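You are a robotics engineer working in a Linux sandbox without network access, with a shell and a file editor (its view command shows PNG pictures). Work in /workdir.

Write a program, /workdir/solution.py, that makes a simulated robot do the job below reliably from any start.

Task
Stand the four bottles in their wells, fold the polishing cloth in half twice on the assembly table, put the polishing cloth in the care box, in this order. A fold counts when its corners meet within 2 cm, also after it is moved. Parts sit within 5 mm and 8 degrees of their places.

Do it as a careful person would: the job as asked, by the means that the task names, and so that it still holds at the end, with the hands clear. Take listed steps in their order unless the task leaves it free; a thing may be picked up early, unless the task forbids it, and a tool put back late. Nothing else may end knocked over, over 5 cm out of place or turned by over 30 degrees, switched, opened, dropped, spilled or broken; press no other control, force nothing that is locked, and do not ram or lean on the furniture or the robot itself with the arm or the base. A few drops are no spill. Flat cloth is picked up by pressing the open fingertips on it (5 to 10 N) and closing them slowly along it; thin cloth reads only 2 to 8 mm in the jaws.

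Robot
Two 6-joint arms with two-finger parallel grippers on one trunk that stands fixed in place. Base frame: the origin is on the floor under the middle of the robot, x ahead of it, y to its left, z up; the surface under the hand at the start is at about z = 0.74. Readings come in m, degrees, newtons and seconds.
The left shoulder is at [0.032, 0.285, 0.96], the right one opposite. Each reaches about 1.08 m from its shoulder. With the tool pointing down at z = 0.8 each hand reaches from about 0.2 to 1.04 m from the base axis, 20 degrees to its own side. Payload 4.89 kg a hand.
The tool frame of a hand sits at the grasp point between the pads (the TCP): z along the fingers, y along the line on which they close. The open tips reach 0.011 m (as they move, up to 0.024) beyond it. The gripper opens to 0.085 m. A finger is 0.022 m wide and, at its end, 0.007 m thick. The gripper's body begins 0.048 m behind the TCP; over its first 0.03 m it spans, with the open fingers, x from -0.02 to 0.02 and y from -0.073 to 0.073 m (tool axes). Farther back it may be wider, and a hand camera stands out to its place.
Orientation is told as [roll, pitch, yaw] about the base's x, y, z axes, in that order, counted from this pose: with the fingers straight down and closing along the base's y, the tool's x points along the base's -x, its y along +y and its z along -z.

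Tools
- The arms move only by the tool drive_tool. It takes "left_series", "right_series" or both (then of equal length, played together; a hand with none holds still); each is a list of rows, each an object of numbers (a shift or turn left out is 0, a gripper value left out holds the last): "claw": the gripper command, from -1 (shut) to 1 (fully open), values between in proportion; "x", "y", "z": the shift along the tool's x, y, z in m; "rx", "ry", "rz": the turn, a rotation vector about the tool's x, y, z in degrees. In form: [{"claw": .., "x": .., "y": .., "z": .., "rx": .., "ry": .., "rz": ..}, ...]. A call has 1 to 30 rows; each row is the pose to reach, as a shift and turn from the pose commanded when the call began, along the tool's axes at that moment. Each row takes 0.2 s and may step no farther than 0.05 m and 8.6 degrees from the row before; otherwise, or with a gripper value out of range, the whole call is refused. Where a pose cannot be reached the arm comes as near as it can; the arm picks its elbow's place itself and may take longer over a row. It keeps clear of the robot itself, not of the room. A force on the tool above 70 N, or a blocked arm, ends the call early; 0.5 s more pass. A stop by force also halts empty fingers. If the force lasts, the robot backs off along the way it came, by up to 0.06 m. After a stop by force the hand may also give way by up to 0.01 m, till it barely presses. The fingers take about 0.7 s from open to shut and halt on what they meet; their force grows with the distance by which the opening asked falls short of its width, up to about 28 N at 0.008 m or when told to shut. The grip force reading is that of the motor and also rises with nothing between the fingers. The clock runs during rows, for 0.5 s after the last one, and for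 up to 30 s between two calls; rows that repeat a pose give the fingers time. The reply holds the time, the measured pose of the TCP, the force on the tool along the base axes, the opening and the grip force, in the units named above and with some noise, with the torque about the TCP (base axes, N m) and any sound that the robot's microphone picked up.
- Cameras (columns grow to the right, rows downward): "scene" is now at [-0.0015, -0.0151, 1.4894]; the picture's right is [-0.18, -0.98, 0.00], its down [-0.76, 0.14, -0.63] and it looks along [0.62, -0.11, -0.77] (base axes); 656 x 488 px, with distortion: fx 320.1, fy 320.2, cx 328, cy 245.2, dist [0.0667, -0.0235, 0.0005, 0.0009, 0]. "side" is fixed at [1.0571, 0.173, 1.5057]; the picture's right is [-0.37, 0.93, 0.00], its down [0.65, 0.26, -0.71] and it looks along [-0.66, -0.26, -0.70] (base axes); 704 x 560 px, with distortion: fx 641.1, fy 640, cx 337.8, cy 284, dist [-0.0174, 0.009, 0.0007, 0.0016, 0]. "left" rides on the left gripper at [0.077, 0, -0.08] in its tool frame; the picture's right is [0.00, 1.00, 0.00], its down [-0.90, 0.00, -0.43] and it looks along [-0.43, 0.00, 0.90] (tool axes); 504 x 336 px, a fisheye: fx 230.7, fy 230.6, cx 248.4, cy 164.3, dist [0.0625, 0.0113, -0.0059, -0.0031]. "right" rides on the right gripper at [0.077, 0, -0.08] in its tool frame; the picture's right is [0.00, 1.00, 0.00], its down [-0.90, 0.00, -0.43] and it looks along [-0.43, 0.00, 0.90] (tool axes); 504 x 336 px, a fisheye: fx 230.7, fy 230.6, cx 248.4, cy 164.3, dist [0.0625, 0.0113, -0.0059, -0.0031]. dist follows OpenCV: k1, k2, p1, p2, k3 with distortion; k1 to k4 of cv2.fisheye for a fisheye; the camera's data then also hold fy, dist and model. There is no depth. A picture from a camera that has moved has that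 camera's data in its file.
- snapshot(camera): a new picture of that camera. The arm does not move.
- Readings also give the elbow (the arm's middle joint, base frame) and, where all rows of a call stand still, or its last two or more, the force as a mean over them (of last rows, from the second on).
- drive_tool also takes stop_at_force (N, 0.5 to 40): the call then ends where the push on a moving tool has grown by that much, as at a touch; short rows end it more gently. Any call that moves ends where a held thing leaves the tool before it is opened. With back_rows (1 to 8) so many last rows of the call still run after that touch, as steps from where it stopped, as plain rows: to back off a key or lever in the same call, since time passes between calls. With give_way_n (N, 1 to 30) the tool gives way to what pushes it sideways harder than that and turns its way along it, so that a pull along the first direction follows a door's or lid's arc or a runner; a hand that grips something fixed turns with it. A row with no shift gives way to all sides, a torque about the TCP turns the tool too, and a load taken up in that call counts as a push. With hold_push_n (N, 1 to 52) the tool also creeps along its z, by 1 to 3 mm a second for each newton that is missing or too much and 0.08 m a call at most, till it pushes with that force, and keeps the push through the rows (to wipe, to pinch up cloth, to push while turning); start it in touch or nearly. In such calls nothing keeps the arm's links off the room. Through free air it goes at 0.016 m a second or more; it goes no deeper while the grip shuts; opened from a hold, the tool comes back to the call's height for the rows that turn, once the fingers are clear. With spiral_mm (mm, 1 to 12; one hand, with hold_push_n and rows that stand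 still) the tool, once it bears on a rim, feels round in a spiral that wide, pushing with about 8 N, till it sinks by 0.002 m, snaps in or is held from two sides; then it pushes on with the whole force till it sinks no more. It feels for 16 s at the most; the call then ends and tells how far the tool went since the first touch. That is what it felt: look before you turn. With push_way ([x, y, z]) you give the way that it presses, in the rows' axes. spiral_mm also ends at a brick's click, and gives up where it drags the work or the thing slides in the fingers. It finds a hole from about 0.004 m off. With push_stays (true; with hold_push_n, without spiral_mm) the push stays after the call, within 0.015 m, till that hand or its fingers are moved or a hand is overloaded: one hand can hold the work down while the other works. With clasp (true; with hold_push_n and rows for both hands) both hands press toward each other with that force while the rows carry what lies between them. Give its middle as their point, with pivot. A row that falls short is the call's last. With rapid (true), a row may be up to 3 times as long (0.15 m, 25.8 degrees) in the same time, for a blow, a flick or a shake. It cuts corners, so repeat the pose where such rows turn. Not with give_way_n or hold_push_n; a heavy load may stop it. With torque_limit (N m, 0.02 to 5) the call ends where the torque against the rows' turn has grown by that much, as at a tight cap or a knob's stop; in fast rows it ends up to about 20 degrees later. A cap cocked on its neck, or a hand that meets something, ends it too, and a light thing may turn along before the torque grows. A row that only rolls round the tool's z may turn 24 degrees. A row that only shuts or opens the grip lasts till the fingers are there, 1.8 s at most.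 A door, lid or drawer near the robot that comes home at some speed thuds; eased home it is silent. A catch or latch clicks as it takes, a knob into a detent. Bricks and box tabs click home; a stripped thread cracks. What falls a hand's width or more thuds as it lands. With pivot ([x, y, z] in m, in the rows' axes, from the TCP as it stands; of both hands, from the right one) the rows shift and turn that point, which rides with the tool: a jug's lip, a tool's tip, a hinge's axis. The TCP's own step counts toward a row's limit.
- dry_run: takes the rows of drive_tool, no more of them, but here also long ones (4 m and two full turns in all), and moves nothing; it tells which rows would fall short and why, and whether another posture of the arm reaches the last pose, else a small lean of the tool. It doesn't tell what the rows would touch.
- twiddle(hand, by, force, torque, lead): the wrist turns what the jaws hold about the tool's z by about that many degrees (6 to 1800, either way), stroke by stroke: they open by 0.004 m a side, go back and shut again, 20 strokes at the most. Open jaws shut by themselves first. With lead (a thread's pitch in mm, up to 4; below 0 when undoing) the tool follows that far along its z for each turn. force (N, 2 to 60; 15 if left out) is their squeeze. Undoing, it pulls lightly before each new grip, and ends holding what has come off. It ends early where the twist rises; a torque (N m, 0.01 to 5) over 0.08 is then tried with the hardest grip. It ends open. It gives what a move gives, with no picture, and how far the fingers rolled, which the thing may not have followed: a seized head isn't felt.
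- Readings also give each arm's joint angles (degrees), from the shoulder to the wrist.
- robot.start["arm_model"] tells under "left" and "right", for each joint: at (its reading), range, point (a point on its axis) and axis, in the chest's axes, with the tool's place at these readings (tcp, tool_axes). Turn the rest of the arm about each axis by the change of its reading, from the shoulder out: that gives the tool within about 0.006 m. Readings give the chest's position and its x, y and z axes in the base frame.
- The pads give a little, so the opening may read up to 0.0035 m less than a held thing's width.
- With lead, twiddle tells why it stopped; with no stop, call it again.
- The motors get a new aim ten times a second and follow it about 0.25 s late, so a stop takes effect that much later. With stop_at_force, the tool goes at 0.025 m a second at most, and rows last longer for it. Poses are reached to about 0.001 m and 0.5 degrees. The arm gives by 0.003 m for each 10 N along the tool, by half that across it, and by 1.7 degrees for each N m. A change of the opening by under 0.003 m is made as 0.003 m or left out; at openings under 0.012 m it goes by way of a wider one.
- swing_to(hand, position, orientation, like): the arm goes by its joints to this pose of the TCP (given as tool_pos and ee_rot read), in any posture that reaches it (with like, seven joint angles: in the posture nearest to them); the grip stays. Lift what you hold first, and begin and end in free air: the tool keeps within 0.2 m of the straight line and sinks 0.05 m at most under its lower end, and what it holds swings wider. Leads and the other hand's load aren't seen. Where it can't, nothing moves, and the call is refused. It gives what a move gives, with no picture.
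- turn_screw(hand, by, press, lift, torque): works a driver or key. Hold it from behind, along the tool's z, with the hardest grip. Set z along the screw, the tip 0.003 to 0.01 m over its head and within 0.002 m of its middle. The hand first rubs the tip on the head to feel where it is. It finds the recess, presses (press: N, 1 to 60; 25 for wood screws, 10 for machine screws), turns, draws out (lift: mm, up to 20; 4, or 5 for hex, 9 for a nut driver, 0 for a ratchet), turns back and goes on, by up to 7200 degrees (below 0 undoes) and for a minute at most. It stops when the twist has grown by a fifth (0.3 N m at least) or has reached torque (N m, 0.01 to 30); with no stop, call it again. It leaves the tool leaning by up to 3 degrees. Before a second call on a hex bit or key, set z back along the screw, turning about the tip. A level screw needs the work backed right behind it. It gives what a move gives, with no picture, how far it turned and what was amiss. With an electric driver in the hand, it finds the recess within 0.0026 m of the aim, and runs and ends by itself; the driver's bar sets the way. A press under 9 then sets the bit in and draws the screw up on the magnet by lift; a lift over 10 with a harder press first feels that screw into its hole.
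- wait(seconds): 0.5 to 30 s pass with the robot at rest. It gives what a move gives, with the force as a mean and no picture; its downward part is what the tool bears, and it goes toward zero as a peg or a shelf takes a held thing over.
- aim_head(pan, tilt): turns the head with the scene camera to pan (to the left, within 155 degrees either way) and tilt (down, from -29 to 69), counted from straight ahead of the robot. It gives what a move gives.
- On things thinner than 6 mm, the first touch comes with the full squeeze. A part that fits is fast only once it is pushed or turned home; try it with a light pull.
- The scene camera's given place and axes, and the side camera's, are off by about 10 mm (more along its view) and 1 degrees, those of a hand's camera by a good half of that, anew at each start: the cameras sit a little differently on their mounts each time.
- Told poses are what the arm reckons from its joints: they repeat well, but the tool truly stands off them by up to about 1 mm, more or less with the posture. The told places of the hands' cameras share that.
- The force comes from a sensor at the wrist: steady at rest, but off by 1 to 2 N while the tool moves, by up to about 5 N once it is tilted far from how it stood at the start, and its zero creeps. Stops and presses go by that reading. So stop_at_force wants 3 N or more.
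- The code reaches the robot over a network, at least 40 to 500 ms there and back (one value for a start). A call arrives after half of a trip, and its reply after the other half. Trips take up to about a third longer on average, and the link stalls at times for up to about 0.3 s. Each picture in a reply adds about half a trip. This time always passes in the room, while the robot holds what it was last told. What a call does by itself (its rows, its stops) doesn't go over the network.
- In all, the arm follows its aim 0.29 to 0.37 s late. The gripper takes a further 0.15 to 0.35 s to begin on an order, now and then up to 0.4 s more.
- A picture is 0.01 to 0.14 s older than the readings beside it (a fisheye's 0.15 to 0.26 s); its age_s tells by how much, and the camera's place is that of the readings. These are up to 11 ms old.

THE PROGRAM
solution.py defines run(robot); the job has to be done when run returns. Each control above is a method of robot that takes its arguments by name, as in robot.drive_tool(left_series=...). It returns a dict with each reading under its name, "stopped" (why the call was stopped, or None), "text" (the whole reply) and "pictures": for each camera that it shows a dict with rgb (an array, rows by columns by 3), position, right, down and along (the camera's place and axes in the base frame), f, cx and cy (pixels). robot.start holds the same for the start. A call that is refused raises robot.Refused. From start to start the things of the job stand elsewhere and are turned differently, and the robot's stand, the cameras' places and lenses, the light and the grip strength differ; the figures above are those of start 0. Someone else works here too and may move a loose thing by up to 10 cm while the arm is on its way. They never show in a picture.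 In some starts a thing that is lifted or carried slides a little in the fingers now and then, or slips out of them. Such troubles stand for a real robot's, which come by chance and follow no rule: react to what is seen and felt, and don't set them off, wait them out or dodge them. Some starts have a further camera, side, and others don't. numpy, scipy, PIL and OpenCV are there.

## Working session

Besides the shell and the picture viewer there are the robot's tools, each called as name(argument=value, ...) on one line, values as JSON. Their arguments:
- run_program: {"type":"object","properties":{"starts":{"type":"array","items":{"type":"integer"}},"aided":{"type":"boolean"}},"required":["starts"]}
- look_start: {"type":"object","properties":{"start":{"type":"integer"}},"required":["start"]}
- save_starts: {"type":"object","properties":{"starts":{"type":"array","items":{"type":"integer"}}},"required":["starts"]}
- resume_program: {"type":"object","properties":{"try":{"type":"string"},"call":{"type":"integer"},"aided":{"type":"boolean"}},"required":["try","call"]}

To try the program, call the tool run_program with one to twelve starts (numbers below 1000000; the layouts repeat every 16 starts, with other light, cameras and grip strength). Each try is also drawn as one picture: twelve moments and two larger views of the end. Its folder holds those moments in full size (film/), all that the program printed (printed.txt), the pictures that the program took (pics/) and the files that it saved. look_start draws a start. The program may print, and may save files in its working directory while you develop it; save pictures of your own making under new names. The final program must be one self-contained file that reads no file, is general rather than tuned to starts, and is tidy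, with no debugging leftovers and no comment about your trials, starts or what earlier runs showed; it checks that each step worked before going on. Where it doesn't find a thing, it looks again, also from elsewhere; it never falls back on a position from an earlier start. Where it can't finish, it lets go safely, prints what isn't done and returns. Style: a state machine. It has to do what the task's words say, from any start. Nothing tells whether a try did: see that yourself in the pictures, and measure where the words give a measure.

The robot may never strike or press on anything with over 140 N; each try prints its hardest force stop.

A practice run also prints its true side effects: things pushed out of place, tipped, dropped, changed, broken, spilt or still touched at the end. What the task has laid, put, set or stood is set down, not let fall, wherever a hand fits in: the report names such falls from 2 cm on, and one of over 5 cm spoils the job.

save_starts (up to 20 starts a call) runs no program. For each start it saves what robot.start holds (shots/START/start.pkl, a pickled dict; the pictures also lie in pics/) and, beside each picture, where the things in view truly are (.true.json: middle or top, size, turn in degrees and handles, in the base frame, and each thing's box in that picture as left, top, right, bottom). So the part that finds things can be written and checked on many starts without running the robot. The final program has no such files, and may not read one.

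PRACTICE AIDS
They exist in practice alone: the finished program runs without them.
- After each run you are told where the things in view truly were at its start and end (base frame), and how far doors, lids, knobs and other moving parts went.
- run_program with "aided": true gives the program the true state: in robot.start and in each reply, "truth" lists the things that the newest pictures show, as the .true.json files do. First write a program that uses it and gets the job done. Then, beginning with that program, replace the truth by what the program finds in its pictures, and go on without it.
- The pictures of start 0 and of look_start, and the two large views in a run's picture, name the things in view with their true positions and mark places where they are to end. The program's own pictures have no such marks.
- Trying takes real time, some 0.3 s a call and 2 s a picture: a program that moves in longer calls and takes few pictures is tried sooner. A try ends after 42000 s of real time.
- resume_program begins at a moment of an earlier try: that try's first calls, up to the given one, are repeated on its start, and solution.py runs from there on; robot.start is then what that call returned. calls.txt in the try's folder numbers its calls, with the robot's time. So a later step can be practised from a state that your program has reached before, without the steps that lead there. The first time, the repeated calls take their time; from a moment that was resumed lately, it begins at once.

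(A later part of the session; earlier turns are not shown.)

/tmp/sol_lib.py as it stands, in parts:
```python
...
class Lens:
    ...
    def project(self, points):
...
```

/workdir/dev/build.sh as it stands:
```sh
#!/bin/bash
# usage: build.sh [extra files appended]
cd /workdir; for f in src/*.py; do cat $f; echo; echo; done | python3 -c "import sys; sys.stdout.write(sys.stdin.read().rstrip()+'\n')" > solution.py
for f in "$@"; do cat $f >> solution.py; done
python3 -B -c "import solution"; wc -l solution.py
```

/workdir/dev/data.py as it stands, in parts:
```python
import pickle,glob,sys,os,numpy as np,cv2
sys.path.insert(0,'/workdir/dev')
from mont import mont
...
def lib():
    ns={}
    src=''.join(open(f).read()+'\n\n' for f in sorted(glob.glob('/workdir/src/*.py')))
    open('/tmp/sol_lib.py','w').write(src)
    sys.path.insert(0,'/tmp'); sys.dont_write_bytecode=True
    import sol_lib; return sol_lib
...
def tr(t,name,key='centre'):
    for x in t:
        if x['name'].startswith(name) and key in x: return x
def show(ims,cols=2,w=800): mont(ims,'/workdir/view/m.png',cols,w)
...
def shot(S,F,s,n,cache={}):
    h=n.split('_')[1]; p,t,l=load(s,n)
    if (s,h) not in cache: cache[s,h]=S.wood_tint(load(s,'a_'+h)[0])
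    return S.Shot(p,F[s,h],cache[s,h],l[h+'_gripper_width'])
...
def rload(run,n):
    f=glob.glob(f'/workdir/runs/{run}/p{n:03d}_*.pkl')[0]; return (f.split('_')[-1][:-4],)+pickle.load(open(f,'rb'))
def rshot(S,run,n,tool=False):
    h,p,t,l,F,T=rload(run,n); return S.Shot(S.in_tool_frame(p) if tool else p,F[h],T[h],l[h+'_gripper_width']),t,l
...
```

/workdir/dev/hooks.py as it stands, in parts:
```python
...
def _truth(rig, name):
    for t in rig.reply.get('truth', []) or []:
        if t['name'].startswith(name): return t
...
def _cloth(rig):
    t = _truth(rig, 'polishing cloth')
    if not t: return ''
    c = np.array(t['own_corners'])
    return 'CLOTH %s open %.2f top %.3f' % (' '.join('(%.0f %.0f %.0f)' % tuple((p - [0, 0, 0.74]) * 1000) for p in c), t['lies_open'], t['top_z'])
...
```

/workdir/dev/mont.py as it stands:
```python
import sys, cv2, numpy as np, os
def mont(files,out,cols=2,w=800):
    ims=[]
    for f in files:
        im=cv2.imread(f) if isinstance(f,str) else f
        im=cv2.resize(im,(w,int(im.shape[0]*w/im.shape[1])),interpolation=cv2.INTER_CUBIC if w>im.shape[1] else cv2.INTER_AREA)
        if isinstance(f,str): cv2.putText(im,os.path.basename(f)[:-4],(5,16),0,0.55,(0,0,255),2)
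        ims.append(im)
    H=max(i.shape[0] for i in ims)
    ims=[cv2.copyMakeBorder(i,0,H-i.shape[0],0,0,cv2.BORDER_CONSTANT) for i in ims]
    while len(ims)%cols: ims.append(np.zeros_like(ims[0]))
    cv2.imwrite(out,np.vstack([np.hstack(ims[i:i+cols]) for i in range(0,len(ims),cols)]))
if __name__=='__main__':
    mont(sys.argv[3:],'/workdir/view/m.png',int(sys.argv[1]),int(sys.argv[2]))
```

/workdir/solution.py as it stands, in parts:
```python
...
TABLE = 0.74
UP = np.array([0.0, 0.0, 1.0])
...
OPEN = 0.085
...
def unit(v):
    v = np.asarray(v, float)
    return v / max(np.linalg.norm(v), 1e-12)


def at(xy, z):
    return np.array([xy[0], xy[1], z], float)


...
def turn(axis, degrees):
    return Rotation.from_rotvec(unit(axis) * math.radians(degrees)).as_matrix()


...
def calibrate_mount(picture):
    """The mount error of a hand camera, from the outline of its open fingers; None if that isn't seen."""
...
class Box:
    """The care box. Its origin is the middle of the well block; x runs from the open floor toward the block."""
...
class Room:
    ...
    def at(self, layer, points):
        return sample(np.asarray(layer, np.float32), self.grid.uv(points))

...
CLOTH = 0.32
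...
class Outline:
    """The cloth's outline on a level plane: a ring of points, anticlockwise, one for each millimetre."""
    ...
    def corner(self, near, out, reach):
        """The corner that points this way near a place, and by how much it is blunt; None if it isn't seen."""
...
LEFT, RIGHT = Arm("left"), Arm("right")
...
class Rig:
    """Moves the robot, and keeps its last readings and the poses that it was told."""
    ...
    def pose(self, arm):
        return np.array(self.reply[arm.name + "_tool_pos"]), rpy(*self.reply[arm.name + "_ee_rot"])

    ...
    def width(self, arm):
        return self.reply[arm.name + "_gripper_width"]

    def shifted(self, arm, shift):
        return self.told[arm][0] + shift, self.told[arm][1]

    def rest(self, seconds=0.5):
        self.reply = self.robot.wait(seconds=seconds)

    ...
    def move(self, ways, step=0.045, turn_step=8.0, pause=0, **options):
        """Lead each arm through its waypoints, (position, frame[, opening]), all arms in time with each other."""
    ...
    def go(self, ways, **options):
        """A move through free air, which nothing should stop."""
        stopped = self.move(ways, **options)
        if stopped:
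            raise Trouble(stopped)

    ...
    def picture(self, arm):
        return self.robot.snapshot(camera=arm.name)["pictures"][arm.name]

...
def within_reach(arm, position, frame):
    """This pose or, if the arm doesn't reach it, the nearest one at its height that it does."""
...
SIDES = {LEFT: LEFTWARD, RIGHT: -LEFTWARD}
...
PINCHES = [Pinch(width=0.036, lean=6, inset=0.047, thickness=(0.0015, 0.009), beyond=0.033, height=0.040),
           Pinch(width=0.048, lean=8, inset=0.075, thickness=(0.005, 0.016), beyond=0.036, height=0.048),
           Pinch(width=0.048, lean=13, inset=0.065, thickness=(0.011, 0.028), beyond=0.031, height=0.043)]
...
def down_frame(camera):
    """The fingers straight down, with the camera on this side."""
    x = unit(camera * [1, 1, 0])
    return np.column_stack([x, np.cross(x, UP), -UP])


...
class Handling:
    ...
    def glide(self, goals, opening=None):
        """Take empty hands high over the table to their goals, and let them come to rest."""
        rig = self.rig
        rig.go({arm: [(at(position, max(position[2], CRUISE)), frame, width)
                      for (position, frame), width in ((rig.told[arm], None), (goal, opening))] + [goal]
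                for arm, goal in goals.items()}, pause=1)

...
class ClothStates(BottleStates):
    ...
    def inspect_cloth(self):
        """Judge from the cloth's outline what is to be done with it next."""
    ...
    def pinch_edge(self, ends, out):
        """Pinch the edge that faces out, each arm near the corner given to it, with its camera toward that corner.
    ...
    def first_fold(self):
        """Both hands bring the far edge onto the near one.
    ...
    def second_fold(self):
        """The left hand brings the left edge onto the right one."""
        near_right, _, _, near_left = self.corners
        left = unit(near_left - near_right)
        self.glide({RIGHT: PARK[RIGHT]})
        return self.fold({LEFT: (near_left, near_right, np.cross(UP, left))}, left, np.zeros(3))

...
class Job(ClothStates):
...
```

View /workdir/view/m.png

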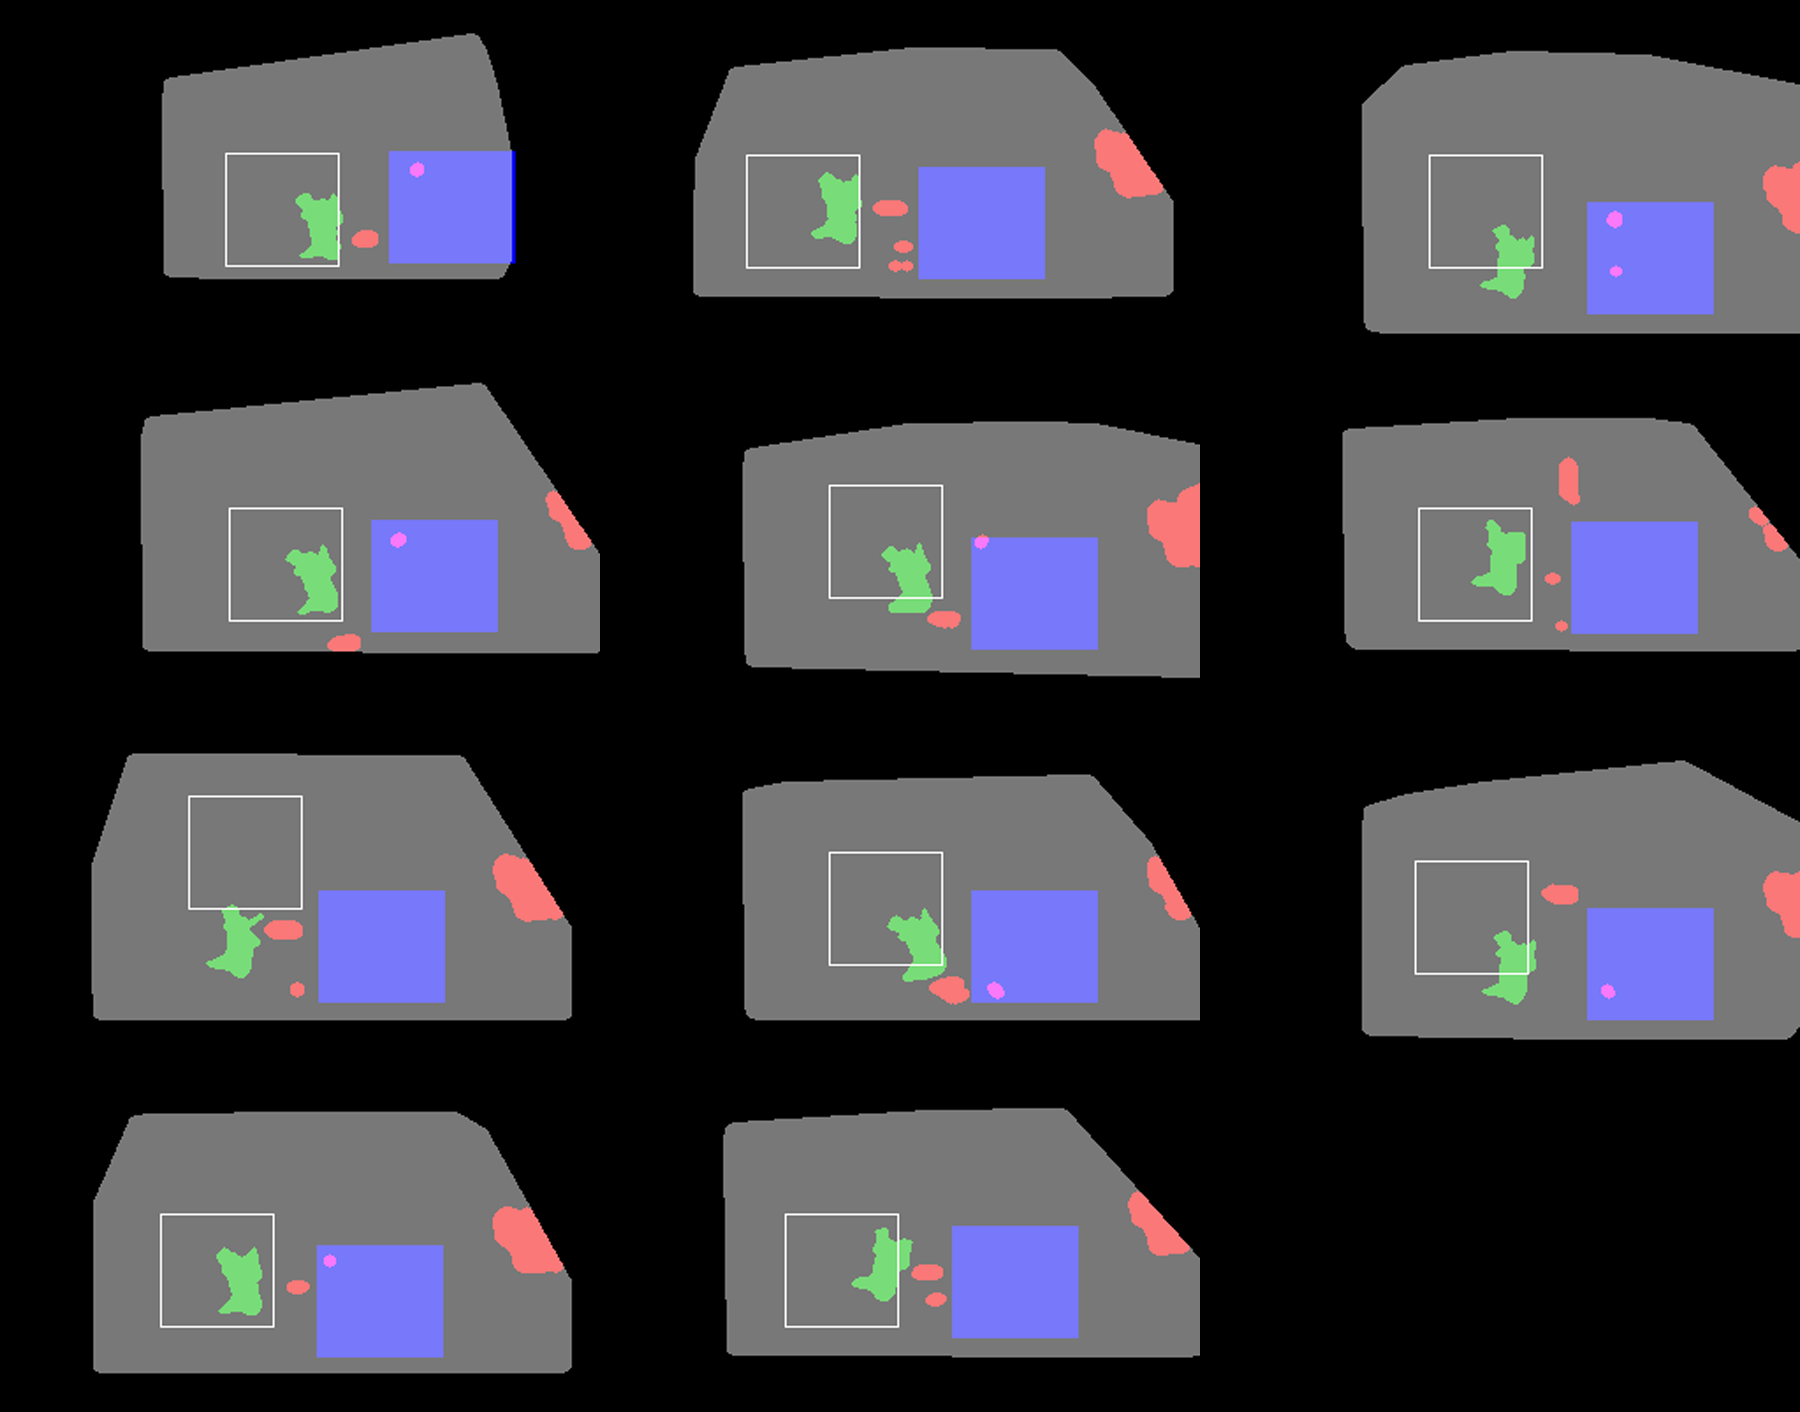

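```bash
cd /workdir; dev/build.sh dev/hooks.py
```

```text
2030 solution.py
```

run_program(starts=[0], aided=true)

```text
start 0: the program ran to its end; ended at 233 s after 140 calls; force stops 0; side effects: none; picture: runs/015_start0/film.png
truly, at the start (base frame, m): sealer bottle middle [0.554, -0.173, 0.806], turned 78.0 degrees; cleaner bottle middle [0.687, -0.127, 0.814], turned -17.0 degrees; polish bottle middle [0.613, -0.171, 0.799], turned -77.0 degrees; filler bottle middle [0.471, -0.179, 0.793], turned 16.0 degrees; polishing cloth middle [0.538, 0.115, 0.765], its own corners [[0.608, 0.18, 0.744], [0.549, 0.093, 0.742], [0.456, 0.205, 0.744], [0.628, 0.05, 0.751]], 20% lying open; assembly table top [0.76, -0.14, 0.74], turned -90.0 degrees; care box top [0.534, -0.335, 0.756], turned -90.0 degrees; care box middle [0.57, -0.335, 0.774], turned -90.0 degrees; care kit board middle [0.57, -0.28, 0.746], turned -90.0 degrees
truly, at the end (base frame, m): sealer bottle middle [0.687, -0.253, 0.81], turned 118.0 degrees; cleaner bottle middle [0.687, -0.312, 0.818], turned -6.0 degrees; polish bottle middle [0.687, -0.371, 0.803], turned -87.0 degrees; filler bottle middle [0.687, -0.421, 0.797], turned 26.0 degrees; polishing cloth middle [0.533, -0.34, 0.771], its own corners [[0.467, -0.423, 0.759], [0.463, -0.407, 0.78], [0.474, -0.42, 0.77], [0.469, -0.419, 0.765]], 26% lying open; assembly table top [0.76, -0.14, 0.74], turned -90.0 degrees; care box top [0.534, -0.335, 0.756], turned -90.0 degrees; care box middle [0.57, -0.335, 0.774], turned -90.0 degrees; care kit board middle [0.57, -0.28, 0.746], turned -90.0 degrees
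38 real, t 173.4, call 110, pic 39] second_fold 
      play {} | l [0.5294 0.2494 0.7772] F[ 0.8  0.7 -0.1] w0.0485 
      play {} | l [0.5303 0.2496 0.7642] F[-1.2  1.3  8.6] w0.0492 
      play {} | l [0.5314 0.2488 0.7672] F[-0.1 -1.5 13.3] w0.0116 
    pinch call 116 pic 40 | l [0.5314 0.2488 0.7672] F[-0.1 -1.5 13.3] w0.0116 CLOTH (440 -36 3) (468 283 3) (486 261 45) (455 -33 15) open 0.50 top 0.785
    carry call 117 pic 40 | l [0.5245 0.1151 0.8696] F[ 0.4  0.5 -1.3] w0.0101 CLOTH (440 -36 3) (470 158 103) (475 109 143) (455 -33 15) open 0.31 top 0.883
    carry call 119 pic 41 | l [0.5178 0.0004 0.7872] F[0.7 1.  0.2] w0.0101 CLOTH (439 -39 3) (457 41 31) (469 -4 62) (454 -37 13) open 0.26 top 0.811
    release call 121 pic 41  CLOTH (439 -39 3) (439 -23 25) (457 -39 14) (453 -37 9) open 0.27 top 0.782
    lower [array([442., -32.])]
[ 1212 real, t 194.0, call 121, pic 41] inspect_cloth 
    seen ('(443 -37) (605 -41) (616 108) (452 123)', array([162., 150., 164., 160.])) area 0.0256 errors [ 0.  5. -4.] stowed False CLOTH (439 -39 3) (439 -23 25) (457 -39 14) (453 -37 9) open 0.27 top 0.782
[ 1224 real, t 198.0, call 124, pic 43] check_box 
[ 1242 real, t 206.0, call 127, pic 44] stow_cloth 
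      play {} | r [0.4602 0.0253 0.7795] F[-0.1  0.9 -1.1] w0.0481 
      play {} | r [0.4603 0.0255 0.7671] F[-1.1 -1.3  7.8] w0.0488 
      play {} | r [0.4624 0.0264 0.7718] F[ 2.4 -0.1 13.4] w0.0144 
    pinch call 132 pic 45 | r [0.4624 0.0264 0.7718] F[ 2.4 -0.1 13.4] w0.0144 CLOTH (429 -23 4) (460 -18 57) (447 -33 28) (443 -30 25) open 0.25 top 0.797
    carry call 133 pic 45 | r [0.5305 0.0215 1.0398] F[-0.2  0.3 -0.8] w0.0108 CLOTH (491 -25 284) (541 -23 323) (529 -41 298) (515 -36 298) open 0.11 top 1.063
    carry call 134 pic 45 | r [ 0.5895 -0.3511  0.9205] F[-0.1  0.2 -0.7] w0.0108 CLOTH (553 -400 164) (603 -395 203) (591 -414 178) (577 -410 178) open 0.10 top 0.943
    carry call 135 pic 45 | r [ 0.4843 -0.3517  0.8016] F[1.4 0.6 2.8] w0.0108 CLOTH (453 -405 38) (494 -395 85) (474 -414 59) (469 -411 55) open 0.23 top 0.825
    release call 137 pic 45  CLOTH (467 -423 19) (463 -407 40) (474 -420 30) (469 -419 25) open 0.26 top 0.796
[ 1441 real, t 226.8, call 137, pic 45] check_result 
    seen ('(467 -420) (621 -416) (615 -262) (451 -265)', array([154., 154., 164., 156.])) area 0.0256 errors [ 0.  5. -4.] stowed True CLOTH (467 -423 19) (463 -407 40) (474 -420 30) (469 -419 25) open 0.26 top 0.796
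[ 1450 real, t 230.6, call 139, pic 46] finish
```

```bash
cd /workdir; cat runs/015_start0/printed.txt | cut -c1-330
```

```text
[    0 real, t   0.0, call 0, pic 0] calibrate 
[   27 real, t   7.4, call 4, pic 2] survey 
   box [ 0.6863 -0.3357  0.    ] 0.0 | cleaner [ 0.687  -0.1272  0.8127] t0 m0.62 | sealer [ 0.554  -0.1733  0.8045] t0 m0.66 | polish [ 0.6129 -0.1713  0.7975] t0 m0.70 | filler [ 0.4712 -0.1794  0.7906] t0 m0.70
[   64 real, t  13.9, call 10, pic 5] choose_bottle 
    cleaner slant 0 merit 0.041 w 0.072 [ 0.687  -0.1272  0.8367] [ 0.  0. 75.]
[   65 real, t  13.9, call 10, pic 5] take_bottle cleaner
      play {'stop_at_force': 5} | r [ 0.6869 -0.1282  0.8369] F[-0.2 -0.1 -0.1] w0.0720 
    hold pic 7 found-planned [-1.5  0.   2.2] 0.0 deg m0.85  w 0.0492 ('err', array([-0.3, -1.4, -1.2]), 0, 0.1)
[  149 real, t  34.8, call 17, pic 7] insert_bottle cleaner
    hold pic 8 found-planned [-1.2  0.   1.9] 0.0 deg m0.85  w 0.0492 ('err', array([-0.2, -1.2, -0.4]), 0, 0.2)
      play {'stop_at_force': 5} | r [ 0.6867 -0.3132  0.8412] F[ 0.   0.1 -1.6] w0.0492 stopped in row 9 (right hand): the force on the tool changed by as muc
[  215 real, t  46.7, call 25, pic 9] check_well 
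     m0.91
[  218 real, t  46.7, call 26, pic 10] choose_bottle cleaner
    sealer slant 0 merit 0.040 w 0.063 [ 0.554  -0.1733  0.821 ] [ 0.  0. 45.]
[  218 real, t  46.7, call 26, pic 10] take_bottle sealer
      play {'stop_at_force': 5} | r [ 0.5538 -0.1729  0.8207] F[-0.2 -0.1  0. ] w0.0633 
    hold pic 12 found-planned [-0.9  0.   0. ] 0.9 deg m0.90  w 0.0405 ('err', array([-0.6,  0.1, -1.9]), 0, 0.2)
[  279 real, t  59.3, call 33, pic 12] insert_bottle sealer
    hold pic 13 found-planned [-1.5  0.   2. ] 0.0 deg m0.82  w 0.0405 ('err', array([-0.4, -0.1, -2.5]), 0, 0.1)
      play {'stop_at_force': 5} | r [ 0.687  -0.2533  0.8248] F[0.2 0.3 0.9] w0.0405 stopped in row 9 (right hand): the force on the tool changed by as muc
[  357 real, t  72.4, call 41, pic 14] check_well 
     m0.82
[  359 real, t  72.4, call 42, pic 15] choose_bottle sealer
    polish slant 0 merit 0.041 w 0.056 [ 0.6129 -0.1713  0.8085] [ 0.  0. 75.]
[  360 real, t  72.4, call 42, pic 15] take_bottle polish
      play {'stop_at_force': 5} | r [ 0.6124 -0.1721  0.8079] F[-0.2  0.1  0.1] w0.0564 
    hold pic 17 found-planned [-1.6  0.   0. ] 1.0 deg m1.00  w 0.0333 ('err', array([-0.4, -0.9, -1.8]), 0, 0.4)
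[  412 real, t  83.5, call 49, pic 17] insert_bottle polish
    hold pic 18 found-planned [-1.4  0.  -0. ] 0.9 deg m1.00  w 0.0333 ('err', array([-0.5, -1.5, -1.7]), 0, 0.2)
      play {'stop_at_force': 5} | r [ 0.687  -0.3714  0.8123] F[-0.4  0.8  0.8] w0.0333 stopped in row 9 (right hand): the force on the tool changed by as muc
[  491 real, t  97.0, call 57, pic 19] check_well 
     m0.71
[  494 real, t  97.0, call 58, pic 20] choose_bottle polish
    filler slant 0 merit 0.041 w 0.050 [ 0.4712 -0.1794  0.8076] [ 0.  0. 75.]
[  494 real, t  97.0, call 58, pic 20] take_bottle filler
      play {'stop_at_force': 5} | r [ 0.4709 -0.1791  0.8068] F[ 0.2  0.4 -0.1] w0.0503 
    hold pic 22 found-planned [ 1.   0.  -5.8] 3.0 deg m1.00 ADOPTED w 0.0289 ('err', array([-1.1, -3.4,  2.5]), 0, 2.6)
[  547 real, t 108.2, call 65, pic 22] insert_bottle filler
    hold pic 23 found-planned [ 1.4  0.  -5.9] 2.8 deg m0.88  w 0.0289 ('err', array([-0.7, -3.2,  2.4]), 3, 0.3)
      play {'stop_at_force': 5} | r [ 0.6869 -0.418   0.8111] F[ 0.3 -0.2  0.7] w0.0289 stopped in row 9 (right hand): the force on the tool changed by as muc
[  618 real, t 123.0, call 73, pic 24] check_well 
     m0.71
[  620 real, t 123.0, call 74, pic 25] choose_bottle filler
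[  620 real, t 123.0, call 74, pic 25] find_cloth 
[  636 real, t 126.8, call 77, pic 27] inspect_cloth 
    seen None area 0.0176 errors [] stowed False CLOTH (608 180 4) (549 93 2) (456 205 4) (628 50 11) open 0.20 top 0.823
[  653 real, t 130.9, call 80, pic 29] spread_cloth 
      play {} | l [0.463  0.1893 0.7758] F[ 0.2 -0.2  0.4] w0.0464 | r [0.6117 0.0612 0.7787] F[ 0.  -0.1 -0.3] w0.0464 
      play {} | l [0.4632 0.1894 0.7611] F[0.2 1.8 4.9] w0.0464 | r [0.6112 0.0615 0.7626] F[-0.3  0.4 -0.1] w0.0464 
      play {} | l [0.4632 0.1894 0.7611] F[0.4 1.6 5.1] w0.0464 | r [0.6112 0.0612 0.7617] F[-0.2  0.6  1.9] w0.0464 
      play {} | l [0.4631 0.1894 0.7638] F[-1.  -0.7  7.9] w0.0036 | r [0.611  0.0613 0.764 ] F[-1.3 -0.7  5.3] w0.0029 
    pinch call 87 pic 31 | l [0.4631 0.1894 0.7638] F[-1.  -0.7  7.9] w0.0036 | r [0.611  0.0613 0.764 ] F[-1.3 -0.7  5.3] w0.0029 CLOTH (608 180 3) (549 93 2) (457 208 6) (629 52 11) open 0.19 top 0.823
    carry call 88 pic 31 | l [0.3604 0.2064 1.0903] F[-0.1  1.  -0.2] w0.0036 | r [0.3598 0.012  1.0918] F[ 0.2  0.5 -0.5] w0.0029 CLOTH (309 -31 74) (275 215 87) (360 226 332) (360 -8 338) open 0.17 top 1.113
      play {'stop_at_force': 3} | l [0.3607 0.2347 1.0897] F[ 0.4 -0.3 -0.7] w0.0036 | r [ 0.3598 -0.0168  1.0916] F[-0.1  0.9 -0.5] w0.0029 stopped in row 8 (left hand): the force on the tool changed by as much
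    carry call 90 pic 31 | l [0.7151 0.236  0.772 ] F[-0.1 -0.7 -0.1] w0.0036 | r [ 0.7149 -0.0171  0.7713] F[-0.3  1.1 -0.4] w0.0029 CLOTH (449 -60 3) (444 263 3) (715 256 15) (715 -37 18) open 0.81 top 0.795
    release call 92 pic 31  CLOTH (448 -60 3) (443 263 3) (756 272 3) (756 -44 3) open 0.99 top 0.748
    span (np.float64(0.2515087871228359), "stopped in row 8 (left hand): the force on the tool changed by as much as was asked; the commanded pose now lies on the row's line, as far along as the tool got")
[  840 real, t 153.2, call 92, pic 31] inspect_cloth 
    seen ('(451 -56) (758 -43) (760 276) (446 263)', array([307., 318., 314., 319.])) area 0.0978 errors [0.] stowed False CLOTH (448 -60 3) (443 263 3) (756 272 3) (756 -44 3) open 0.99 top 0.748
[  851 real, t 155.9, call 95, pic 33] first_fold 
      play {} | l [0.7495 0.2287 0.7772] F[ 0.3  0.6 -0.8] w0.0365 | r [0.75   0.0003 0.7764] F[-0.3  0.1  0.4] w0.0359 
      play {} | l [0.7498 0.2289 0.7644] F[-0.7  0.5  6.3] w0.0365 | r [0.7509 0.0005 0.7647] F[-0.3 -1.   7.3] w0.0365 
      play {} | l [0.7498 0.2285 0.7664] F[-2.2 -1.1  7.8] w0.0032 | r [0.7498 0.001  0.7663] F[-2.9  0.6 10.1] w0.0044 
    pinch call 101 pic 35 | l [0.7498 0.2285 0.7664] F[-2.2 -1.1  7.8] w0.0032 | r [0.7498 0.001  0.7663] F[-2.9  0.6 10.1] w0.0044 CLOTH (456 -55 3) (454 266 3) (753 274 18) (757 -34 12) open 0.95 top 0.764
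    carry call 102 pic 35 | l [0.6149 0.2187 0.8699] F[ 0.2 -0.3  0.4] w0.0029 | r [ 0.6173 -0.0079  0.8695] F[ 0.1  1.3 -0.7] w0.0044 CLOTH (454 -56 3) (454 266 3) (619 265 121) (614 -43 116) open 0.60 top 0.867
    carry call 105 pic 37 | l [0.4891 0.2133 0.7803] F[ 1.3 -1.5 -0.2] w0.0029 | r [ 0.4879 -0.0151  0.78  ] F[ 0.3  2.4 -0.3] w0.0044 CLOTH (440 -55 3) (455 265 3) (485 260 33) (481 -49 25) open 0.51 top 0.776
    release call 107 pic 37  CLOTH (440 -55 3) (455 265 3) (471 262 10) (456 -51 15) open 0.51 top 0.762
    lower [array([456., 267.]), array([455., -55.])]
[ 1028 real, t 171.5, call 107, pic 37] inspect_cloth 
    seen ('(443 -52) (602 -49) (619 267) (457 266)', array([159., 317., 161., 318.])) area 0.0500 errors [  0.   1.   8.  13. -22.] stowed False CLOTH (440 -55 3) (455 265 3) (471 262 10) (456 -51 15) open 0.51 top 0.762
[ 1038 real, t 173.4, call 110, pic 39] second_fold 
      play {} | l [0.5294 0.2494 0.7772] F[ 0.8  0.7 -0.1] w0.0485 
      play {} | l [0.5303 0.2496 0.7642] F[-1.2  1.3  8.6] w0.0492 
      play {} | l [0.5314 0.2488 0.7672] F[-0.1 -1.5 13.3] w0.0116 
    pinch call 116 pic 40 | l [0.5314 0.2488 0.7672] F[-0.1 -1.5 13.3] w0.0116 CLOTH (440 -36 3) (468 283 3) (486 261 45) (455 -33 15) open 0.50 top 0.785
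    carry call 117 pic 40 | l [0.5245 0.1151 0.8696] F[ 0.4  0.5 -1.3] w0.0101 CLOTH (440 -36 3) (470 158 103) (475 109 143) (455 -33 15) open 0.31 top 0.883
    carry call 119 pic 41 | l [0.5178 0.0004 0.7872] F[0.7 1.  0.2] w0.0101 CLOTH (439 -39 3) (457 41 31) (469 -4 62) (454 -37 13) open 0.26 top 0.811
    release call 121 pic 41  CLOTH (439 -39 3) (439 -23 25) (457 -39 14) (453 -37 9) open 0.27 top 0.782
    lower [array([442., -32.])]
[ 1212 real, t 194.0, call 121, pic 41] inspect_cloth 
    seen ('(443 -37) (605 -41) (616 108) (452 123)', array([162., 150., 164., 160.])) area 0.0256 errors [ 0.  5. -4.] stowed False CLOTH (439 -39 3) (439 -23 25) (457 -39 14) (453 -37 9) open 0.27 top 0.782
[ 1224 real, t 198.0, call 124, pic 43] check_box 
[ 1242 real, t 206.0, call 127, pic 44] stow_cloth 
      play {} | r [0.4602 0.0253 0.7795] F[-0.1  0.9 -1.1] w0.0481 
      play {} | r [0.4603 0.0255 0.7671] F[-1.1 -1.3  7.8] w0.0488 
      play {} | r [0.4624 0.0264 0.7718] F[ 2.4 -0.1 13.4] w0.0144 
    pinch call 132 pic 45 | r [0.4624 0.0264 0.7718] F[ 2.4 -0.1 13.4] w0.0144 CLOTH (429 -23 4) (460 -18 57) (447 -33 28) (443 -30 25) open 0.25 top 0.797
    carry call 133 pic 45 | r [0.5305 0.0215 1.0398] F[-0.2  0.3 -0.8] w0.0108 CLOTH (491 -25 284) (541 -23 323) (529 -41 298) (515 -36 298) open 0.11 top 1.063
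    carry call 134 pic 45 | r [ 0.5895 -0.3511  0.9205] F[-0.1  0.2 -0.7] w0.0108 CLOTH (553 -400 164) (603 -395 203) (591 -414 178) (577 -410 178) open 0.10 top 0.943
    carry call 135 pic 45 | r [ 0.4843 -0.3517  0.8016] F[1.4 0.6 2.8] w0.0108 CLOTH (453 -405 38) (494 -395 85) (474 -414 59) (469 -411 55) open 0.23 top 0.825
    release call 137 pic 45  CLOTH (467 -423 19) (463 -407 40) (474 -420 30) (469 -419 25) open 0.26 top 0.796
[ 1441 real, t 226.8, call 137, pic 45] check_result 
    seen ('(467 -420) (621 -416) (615 -262) (451 -265)', array([154., 154., 164., 156.])) area 0.0256 errors [ 0.  5. -4.] stowed True CLOTH (467 -423 19) (463 -407 40) (474 -420 30) (469 -419 25) open 0.26 top 0.796
[ 1450 real, t 230.6, call 139, pic 46] finish 
```

View /workdir/runs/015_start0/film.png

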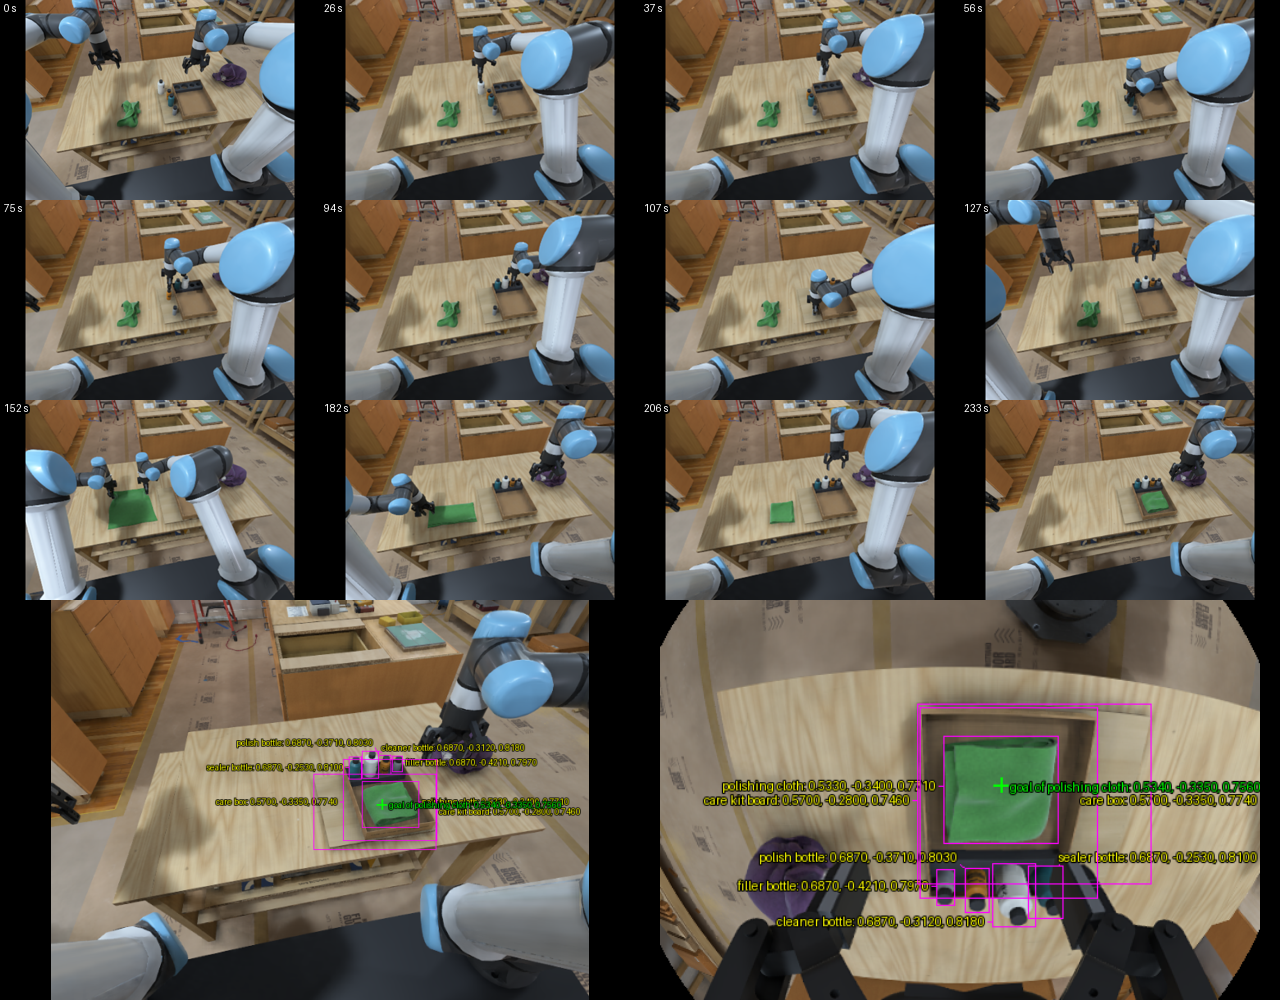

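```bash
cd /workdir; cat > dev/vw.py <<'E'
import sys; sys.path.insert(0,'/workdir/dev')
from data import *
S=lib()
run=sys.argv[1]; ims=[]
for n in map(int,sys.argv[3:]):
    sh,t,l=rshot(S,run,n); k=2
    im=cv2.resize((np.clip(sh.rgb*1.15,0,255)).astype(np.uint8)[...,::-1],None,fx=k,fy=k,interpolation=cv2.INTER_CUBIC)
    c=tr(t or [],'polishing cloth')
    if c:
        for i,p in enumerate(c['own_corners']):
            u=tuple(int(round(v)) for v in (sh.lens.project(np.array(p))+0.5)*k-0.5); cv2.circle(im,u,2,(0,0,255),-1); cv2.putText(im,str(i),(u[0]+4,u[1]-4),0,0.5,(0,0,255))
    cv2.putText(im,str(n),(10,30),0,1,(0,255,255),2)
    ims.append(im[:560,100:-100])
show(ims,int(sys.argv[2]),1860//int(sys.argv[2]) if int(sys.argv[2])>2 else 808)
E
python3 dev/vw.py 015_start0 3 32 33 34 35 36 37 38 39 40 41 45 46
```

```text
(no output)
```

View /workdir/view/m.png

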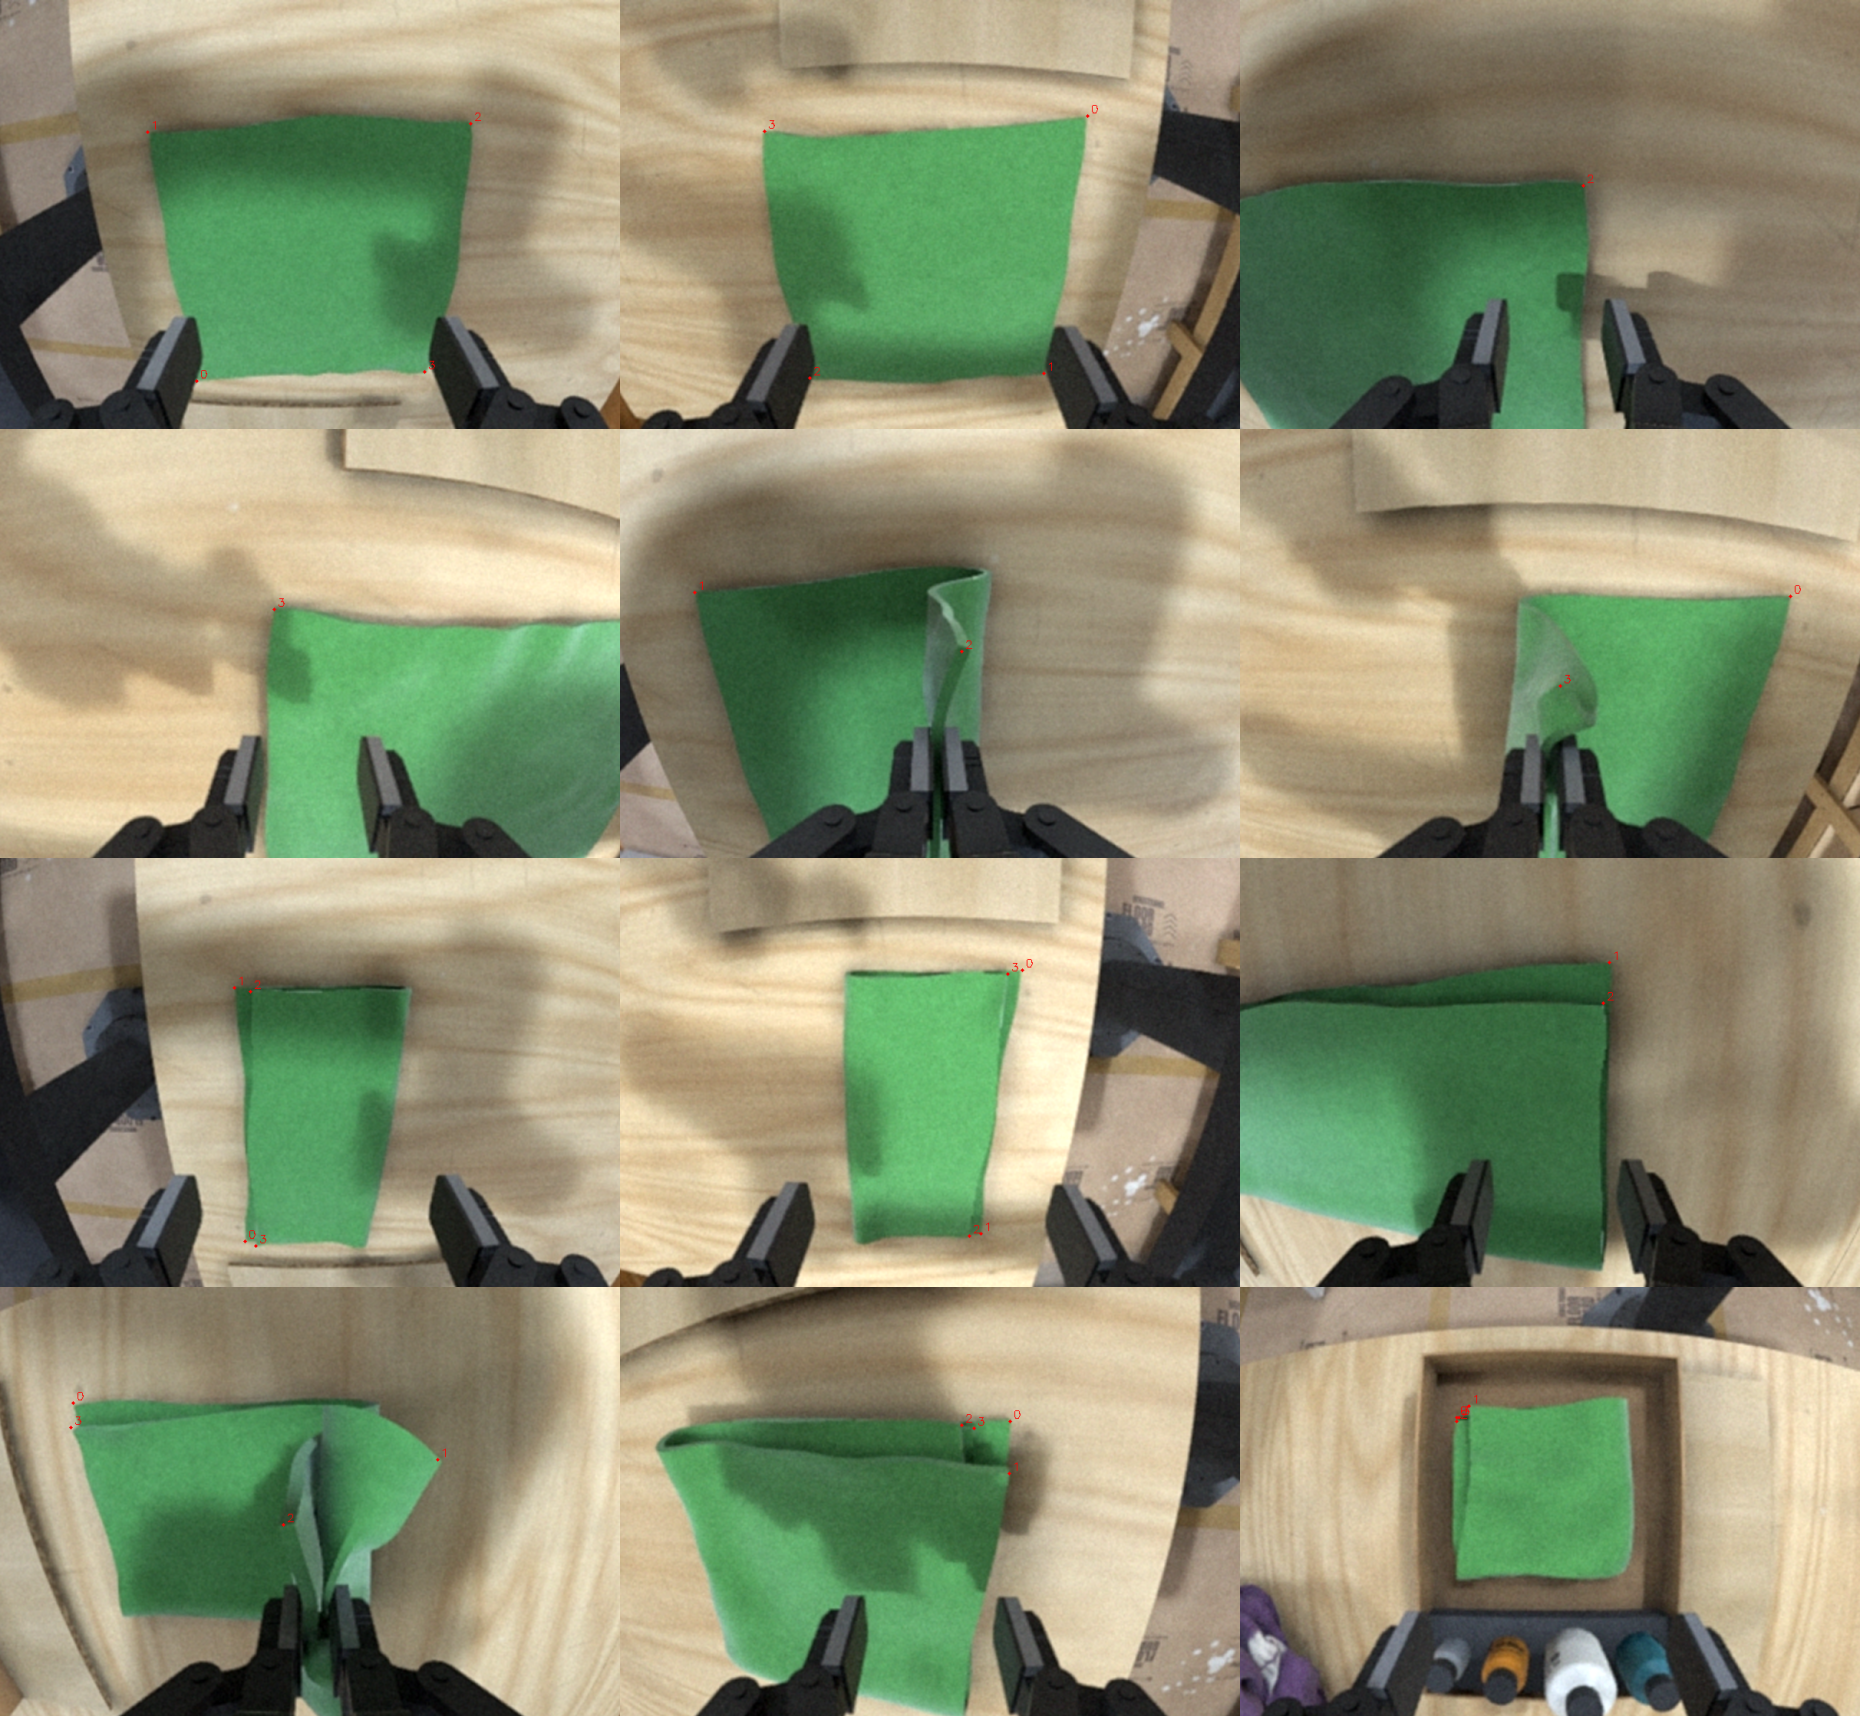

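```bash
cd /workdir; cp solution.py dev/sol_015.py; cat > dev/harness.py <<'E'


# ======== quick harness for resumed cloth states (aided)
def setup(robot, folds=0):
    job = Job(robot); rig, room = job.rig, job.room
    rig.rest(); rig.told = {arm: rig.pose(arm) for arm in (LEFT, RIGHT)}
    job.cloth_at = at(_truth(rig, 'polishing cloth')['centre'], 0)
    job.glide({arm: within_reach(arm, at(job.cloth_at + 0.1 * side, 0.99), down_frame(side)) for arm, side in SIDES.items()}, OPEN)
    for arm in SIDES:
        p = rig.picture(arm); rig.fix[arm] = calibrate_mount(p); rig.tint[arm] = TINT[arm.name]
    room.box = room.board = Box(BOX, 0.0); room.table[:] = True; job.folds = folds
    return job
def cl(job, tag): print('  %-6s' % tag, ' '.join('%s(%.0f %.0f %.0f)w%.1f' % (a.name[0], *((job.rig.pose(a)[0] - [0, 0, .74]) * 1000), job.rig.width(a) * 1000) for a in job.pinching), _cloth(job.rig)[6:])
def tilted(tip, toward, side, lean):
    frame = turn(np.cross(UP, toward), lean) @ down_frame(side)
    return tip - 0.024 * frame[:, 2], frame
E
python3 - <<'E'
import sys; sys.path.insert(0,'/workdir/dev')
from data import *
h,p,t,l,F,T=rload('015_start0',30); open('/workdir/dev/st0.py','w').write('TINT=%r\nBOX=(0.686,-0.335)\n'%{k:[float(x) for x in v] for k,v in T.items()})
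E
cat > dev/e1.py <<'E'
def fold(self, hands, toward, aside):
    rig, pinch = self.rig, PINCHES[self.folds]; P = PAR[self.folds]
    assert self.pinch_edge({arm: (upper, side) for arm, (upper, _, side) in hands.items()}, toward)
    cl(self, 'pinch')
    starts = {arm: rig.told[arm][0] for arm in hands}
    def arc(arm, lower, marks):
        side = hands[arm][2]
        end = lower + P['beyond'] * toward - pinch.inset * side + aside
        return [tilted(at(starts[arm] + share * (end - starts[arm]), TABLE + z), toward, side, lean) for share, z, lean in marks]
    rig.go({arm: arc(arm, hands[arm][1], P['up']) for arm in hands}, pause=1); cl(self, 'apex')
    lowers = {}
    for arm, (_, lower, side) in hands.items():
        lowers[arm] = Outline([rig.shot(arm)], TABLE + 0.004 + 0.003 * self.folds, lower, 0.13).corner(lower, unit(side - toward), 0.045)[0]
    print('  lowers', [(c[:2] * 1000).round() for c in lowers.values()])
    for marks in P['down']:
        rig.go({arm: arc(arm, lowers[arm], marks) for arm in hands}); cl(self, 'down')
    for arm in hands: rig.picture(arm)
    for opening, a, up in P['release']:
        goals = {arm: (*rig.shifted(arm, -a * toward + up * UP), opening) for arm in hands}
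        if rig.move({arm: [g] for arm, g in goals.items()}): rig.move({arm: [g] for arm, g in goals.items()})
        cl(self, 'rel')
    self.pinching = []; self.folds += 1
    self.cloth_at = self.cloth_at - CLOTH / 4 * toward
Job.fold = fold
for _n in ('pinch', 'carry', 'release', 'inspect_cloth', 'first_fold', 'second_fold'): setattr(Job, _n, getattr(Job, _n).__wrapped__)
Rig.play = _play
UPARC = [(0.06, 0.036, 0), (0.25, 0.092, 0), (0.5, 0.116, 0)]
def run(robot):
    job = setup(robot); job.inspect_cloth(); cl(job, 'flat'); job.first_fold()
    if len(PAR) > 1:
        job.fold_is_true = lambda f: True
        job.inspect_cloth(); job.second_fold()
E
cat > dev/p.py <<'E'
PAR = [dict(beyond=0.031, up=UPARC, down=[[(0.78, 0.100, 25)], [(0.86, 0.077, 35), (0.93, 0.05, 42)], [(1.0, 0.02, 45)]],
            release=[(0.018, 0.003, 0.004), (None, 0.035, 0.025), (None, 0.0, 0.08)])]
E
dev/build.sh dev/hooks.py dev/harness.py dev/st0.py dev/e1.py dev/p.py
```

```text
2082 solution.py
```

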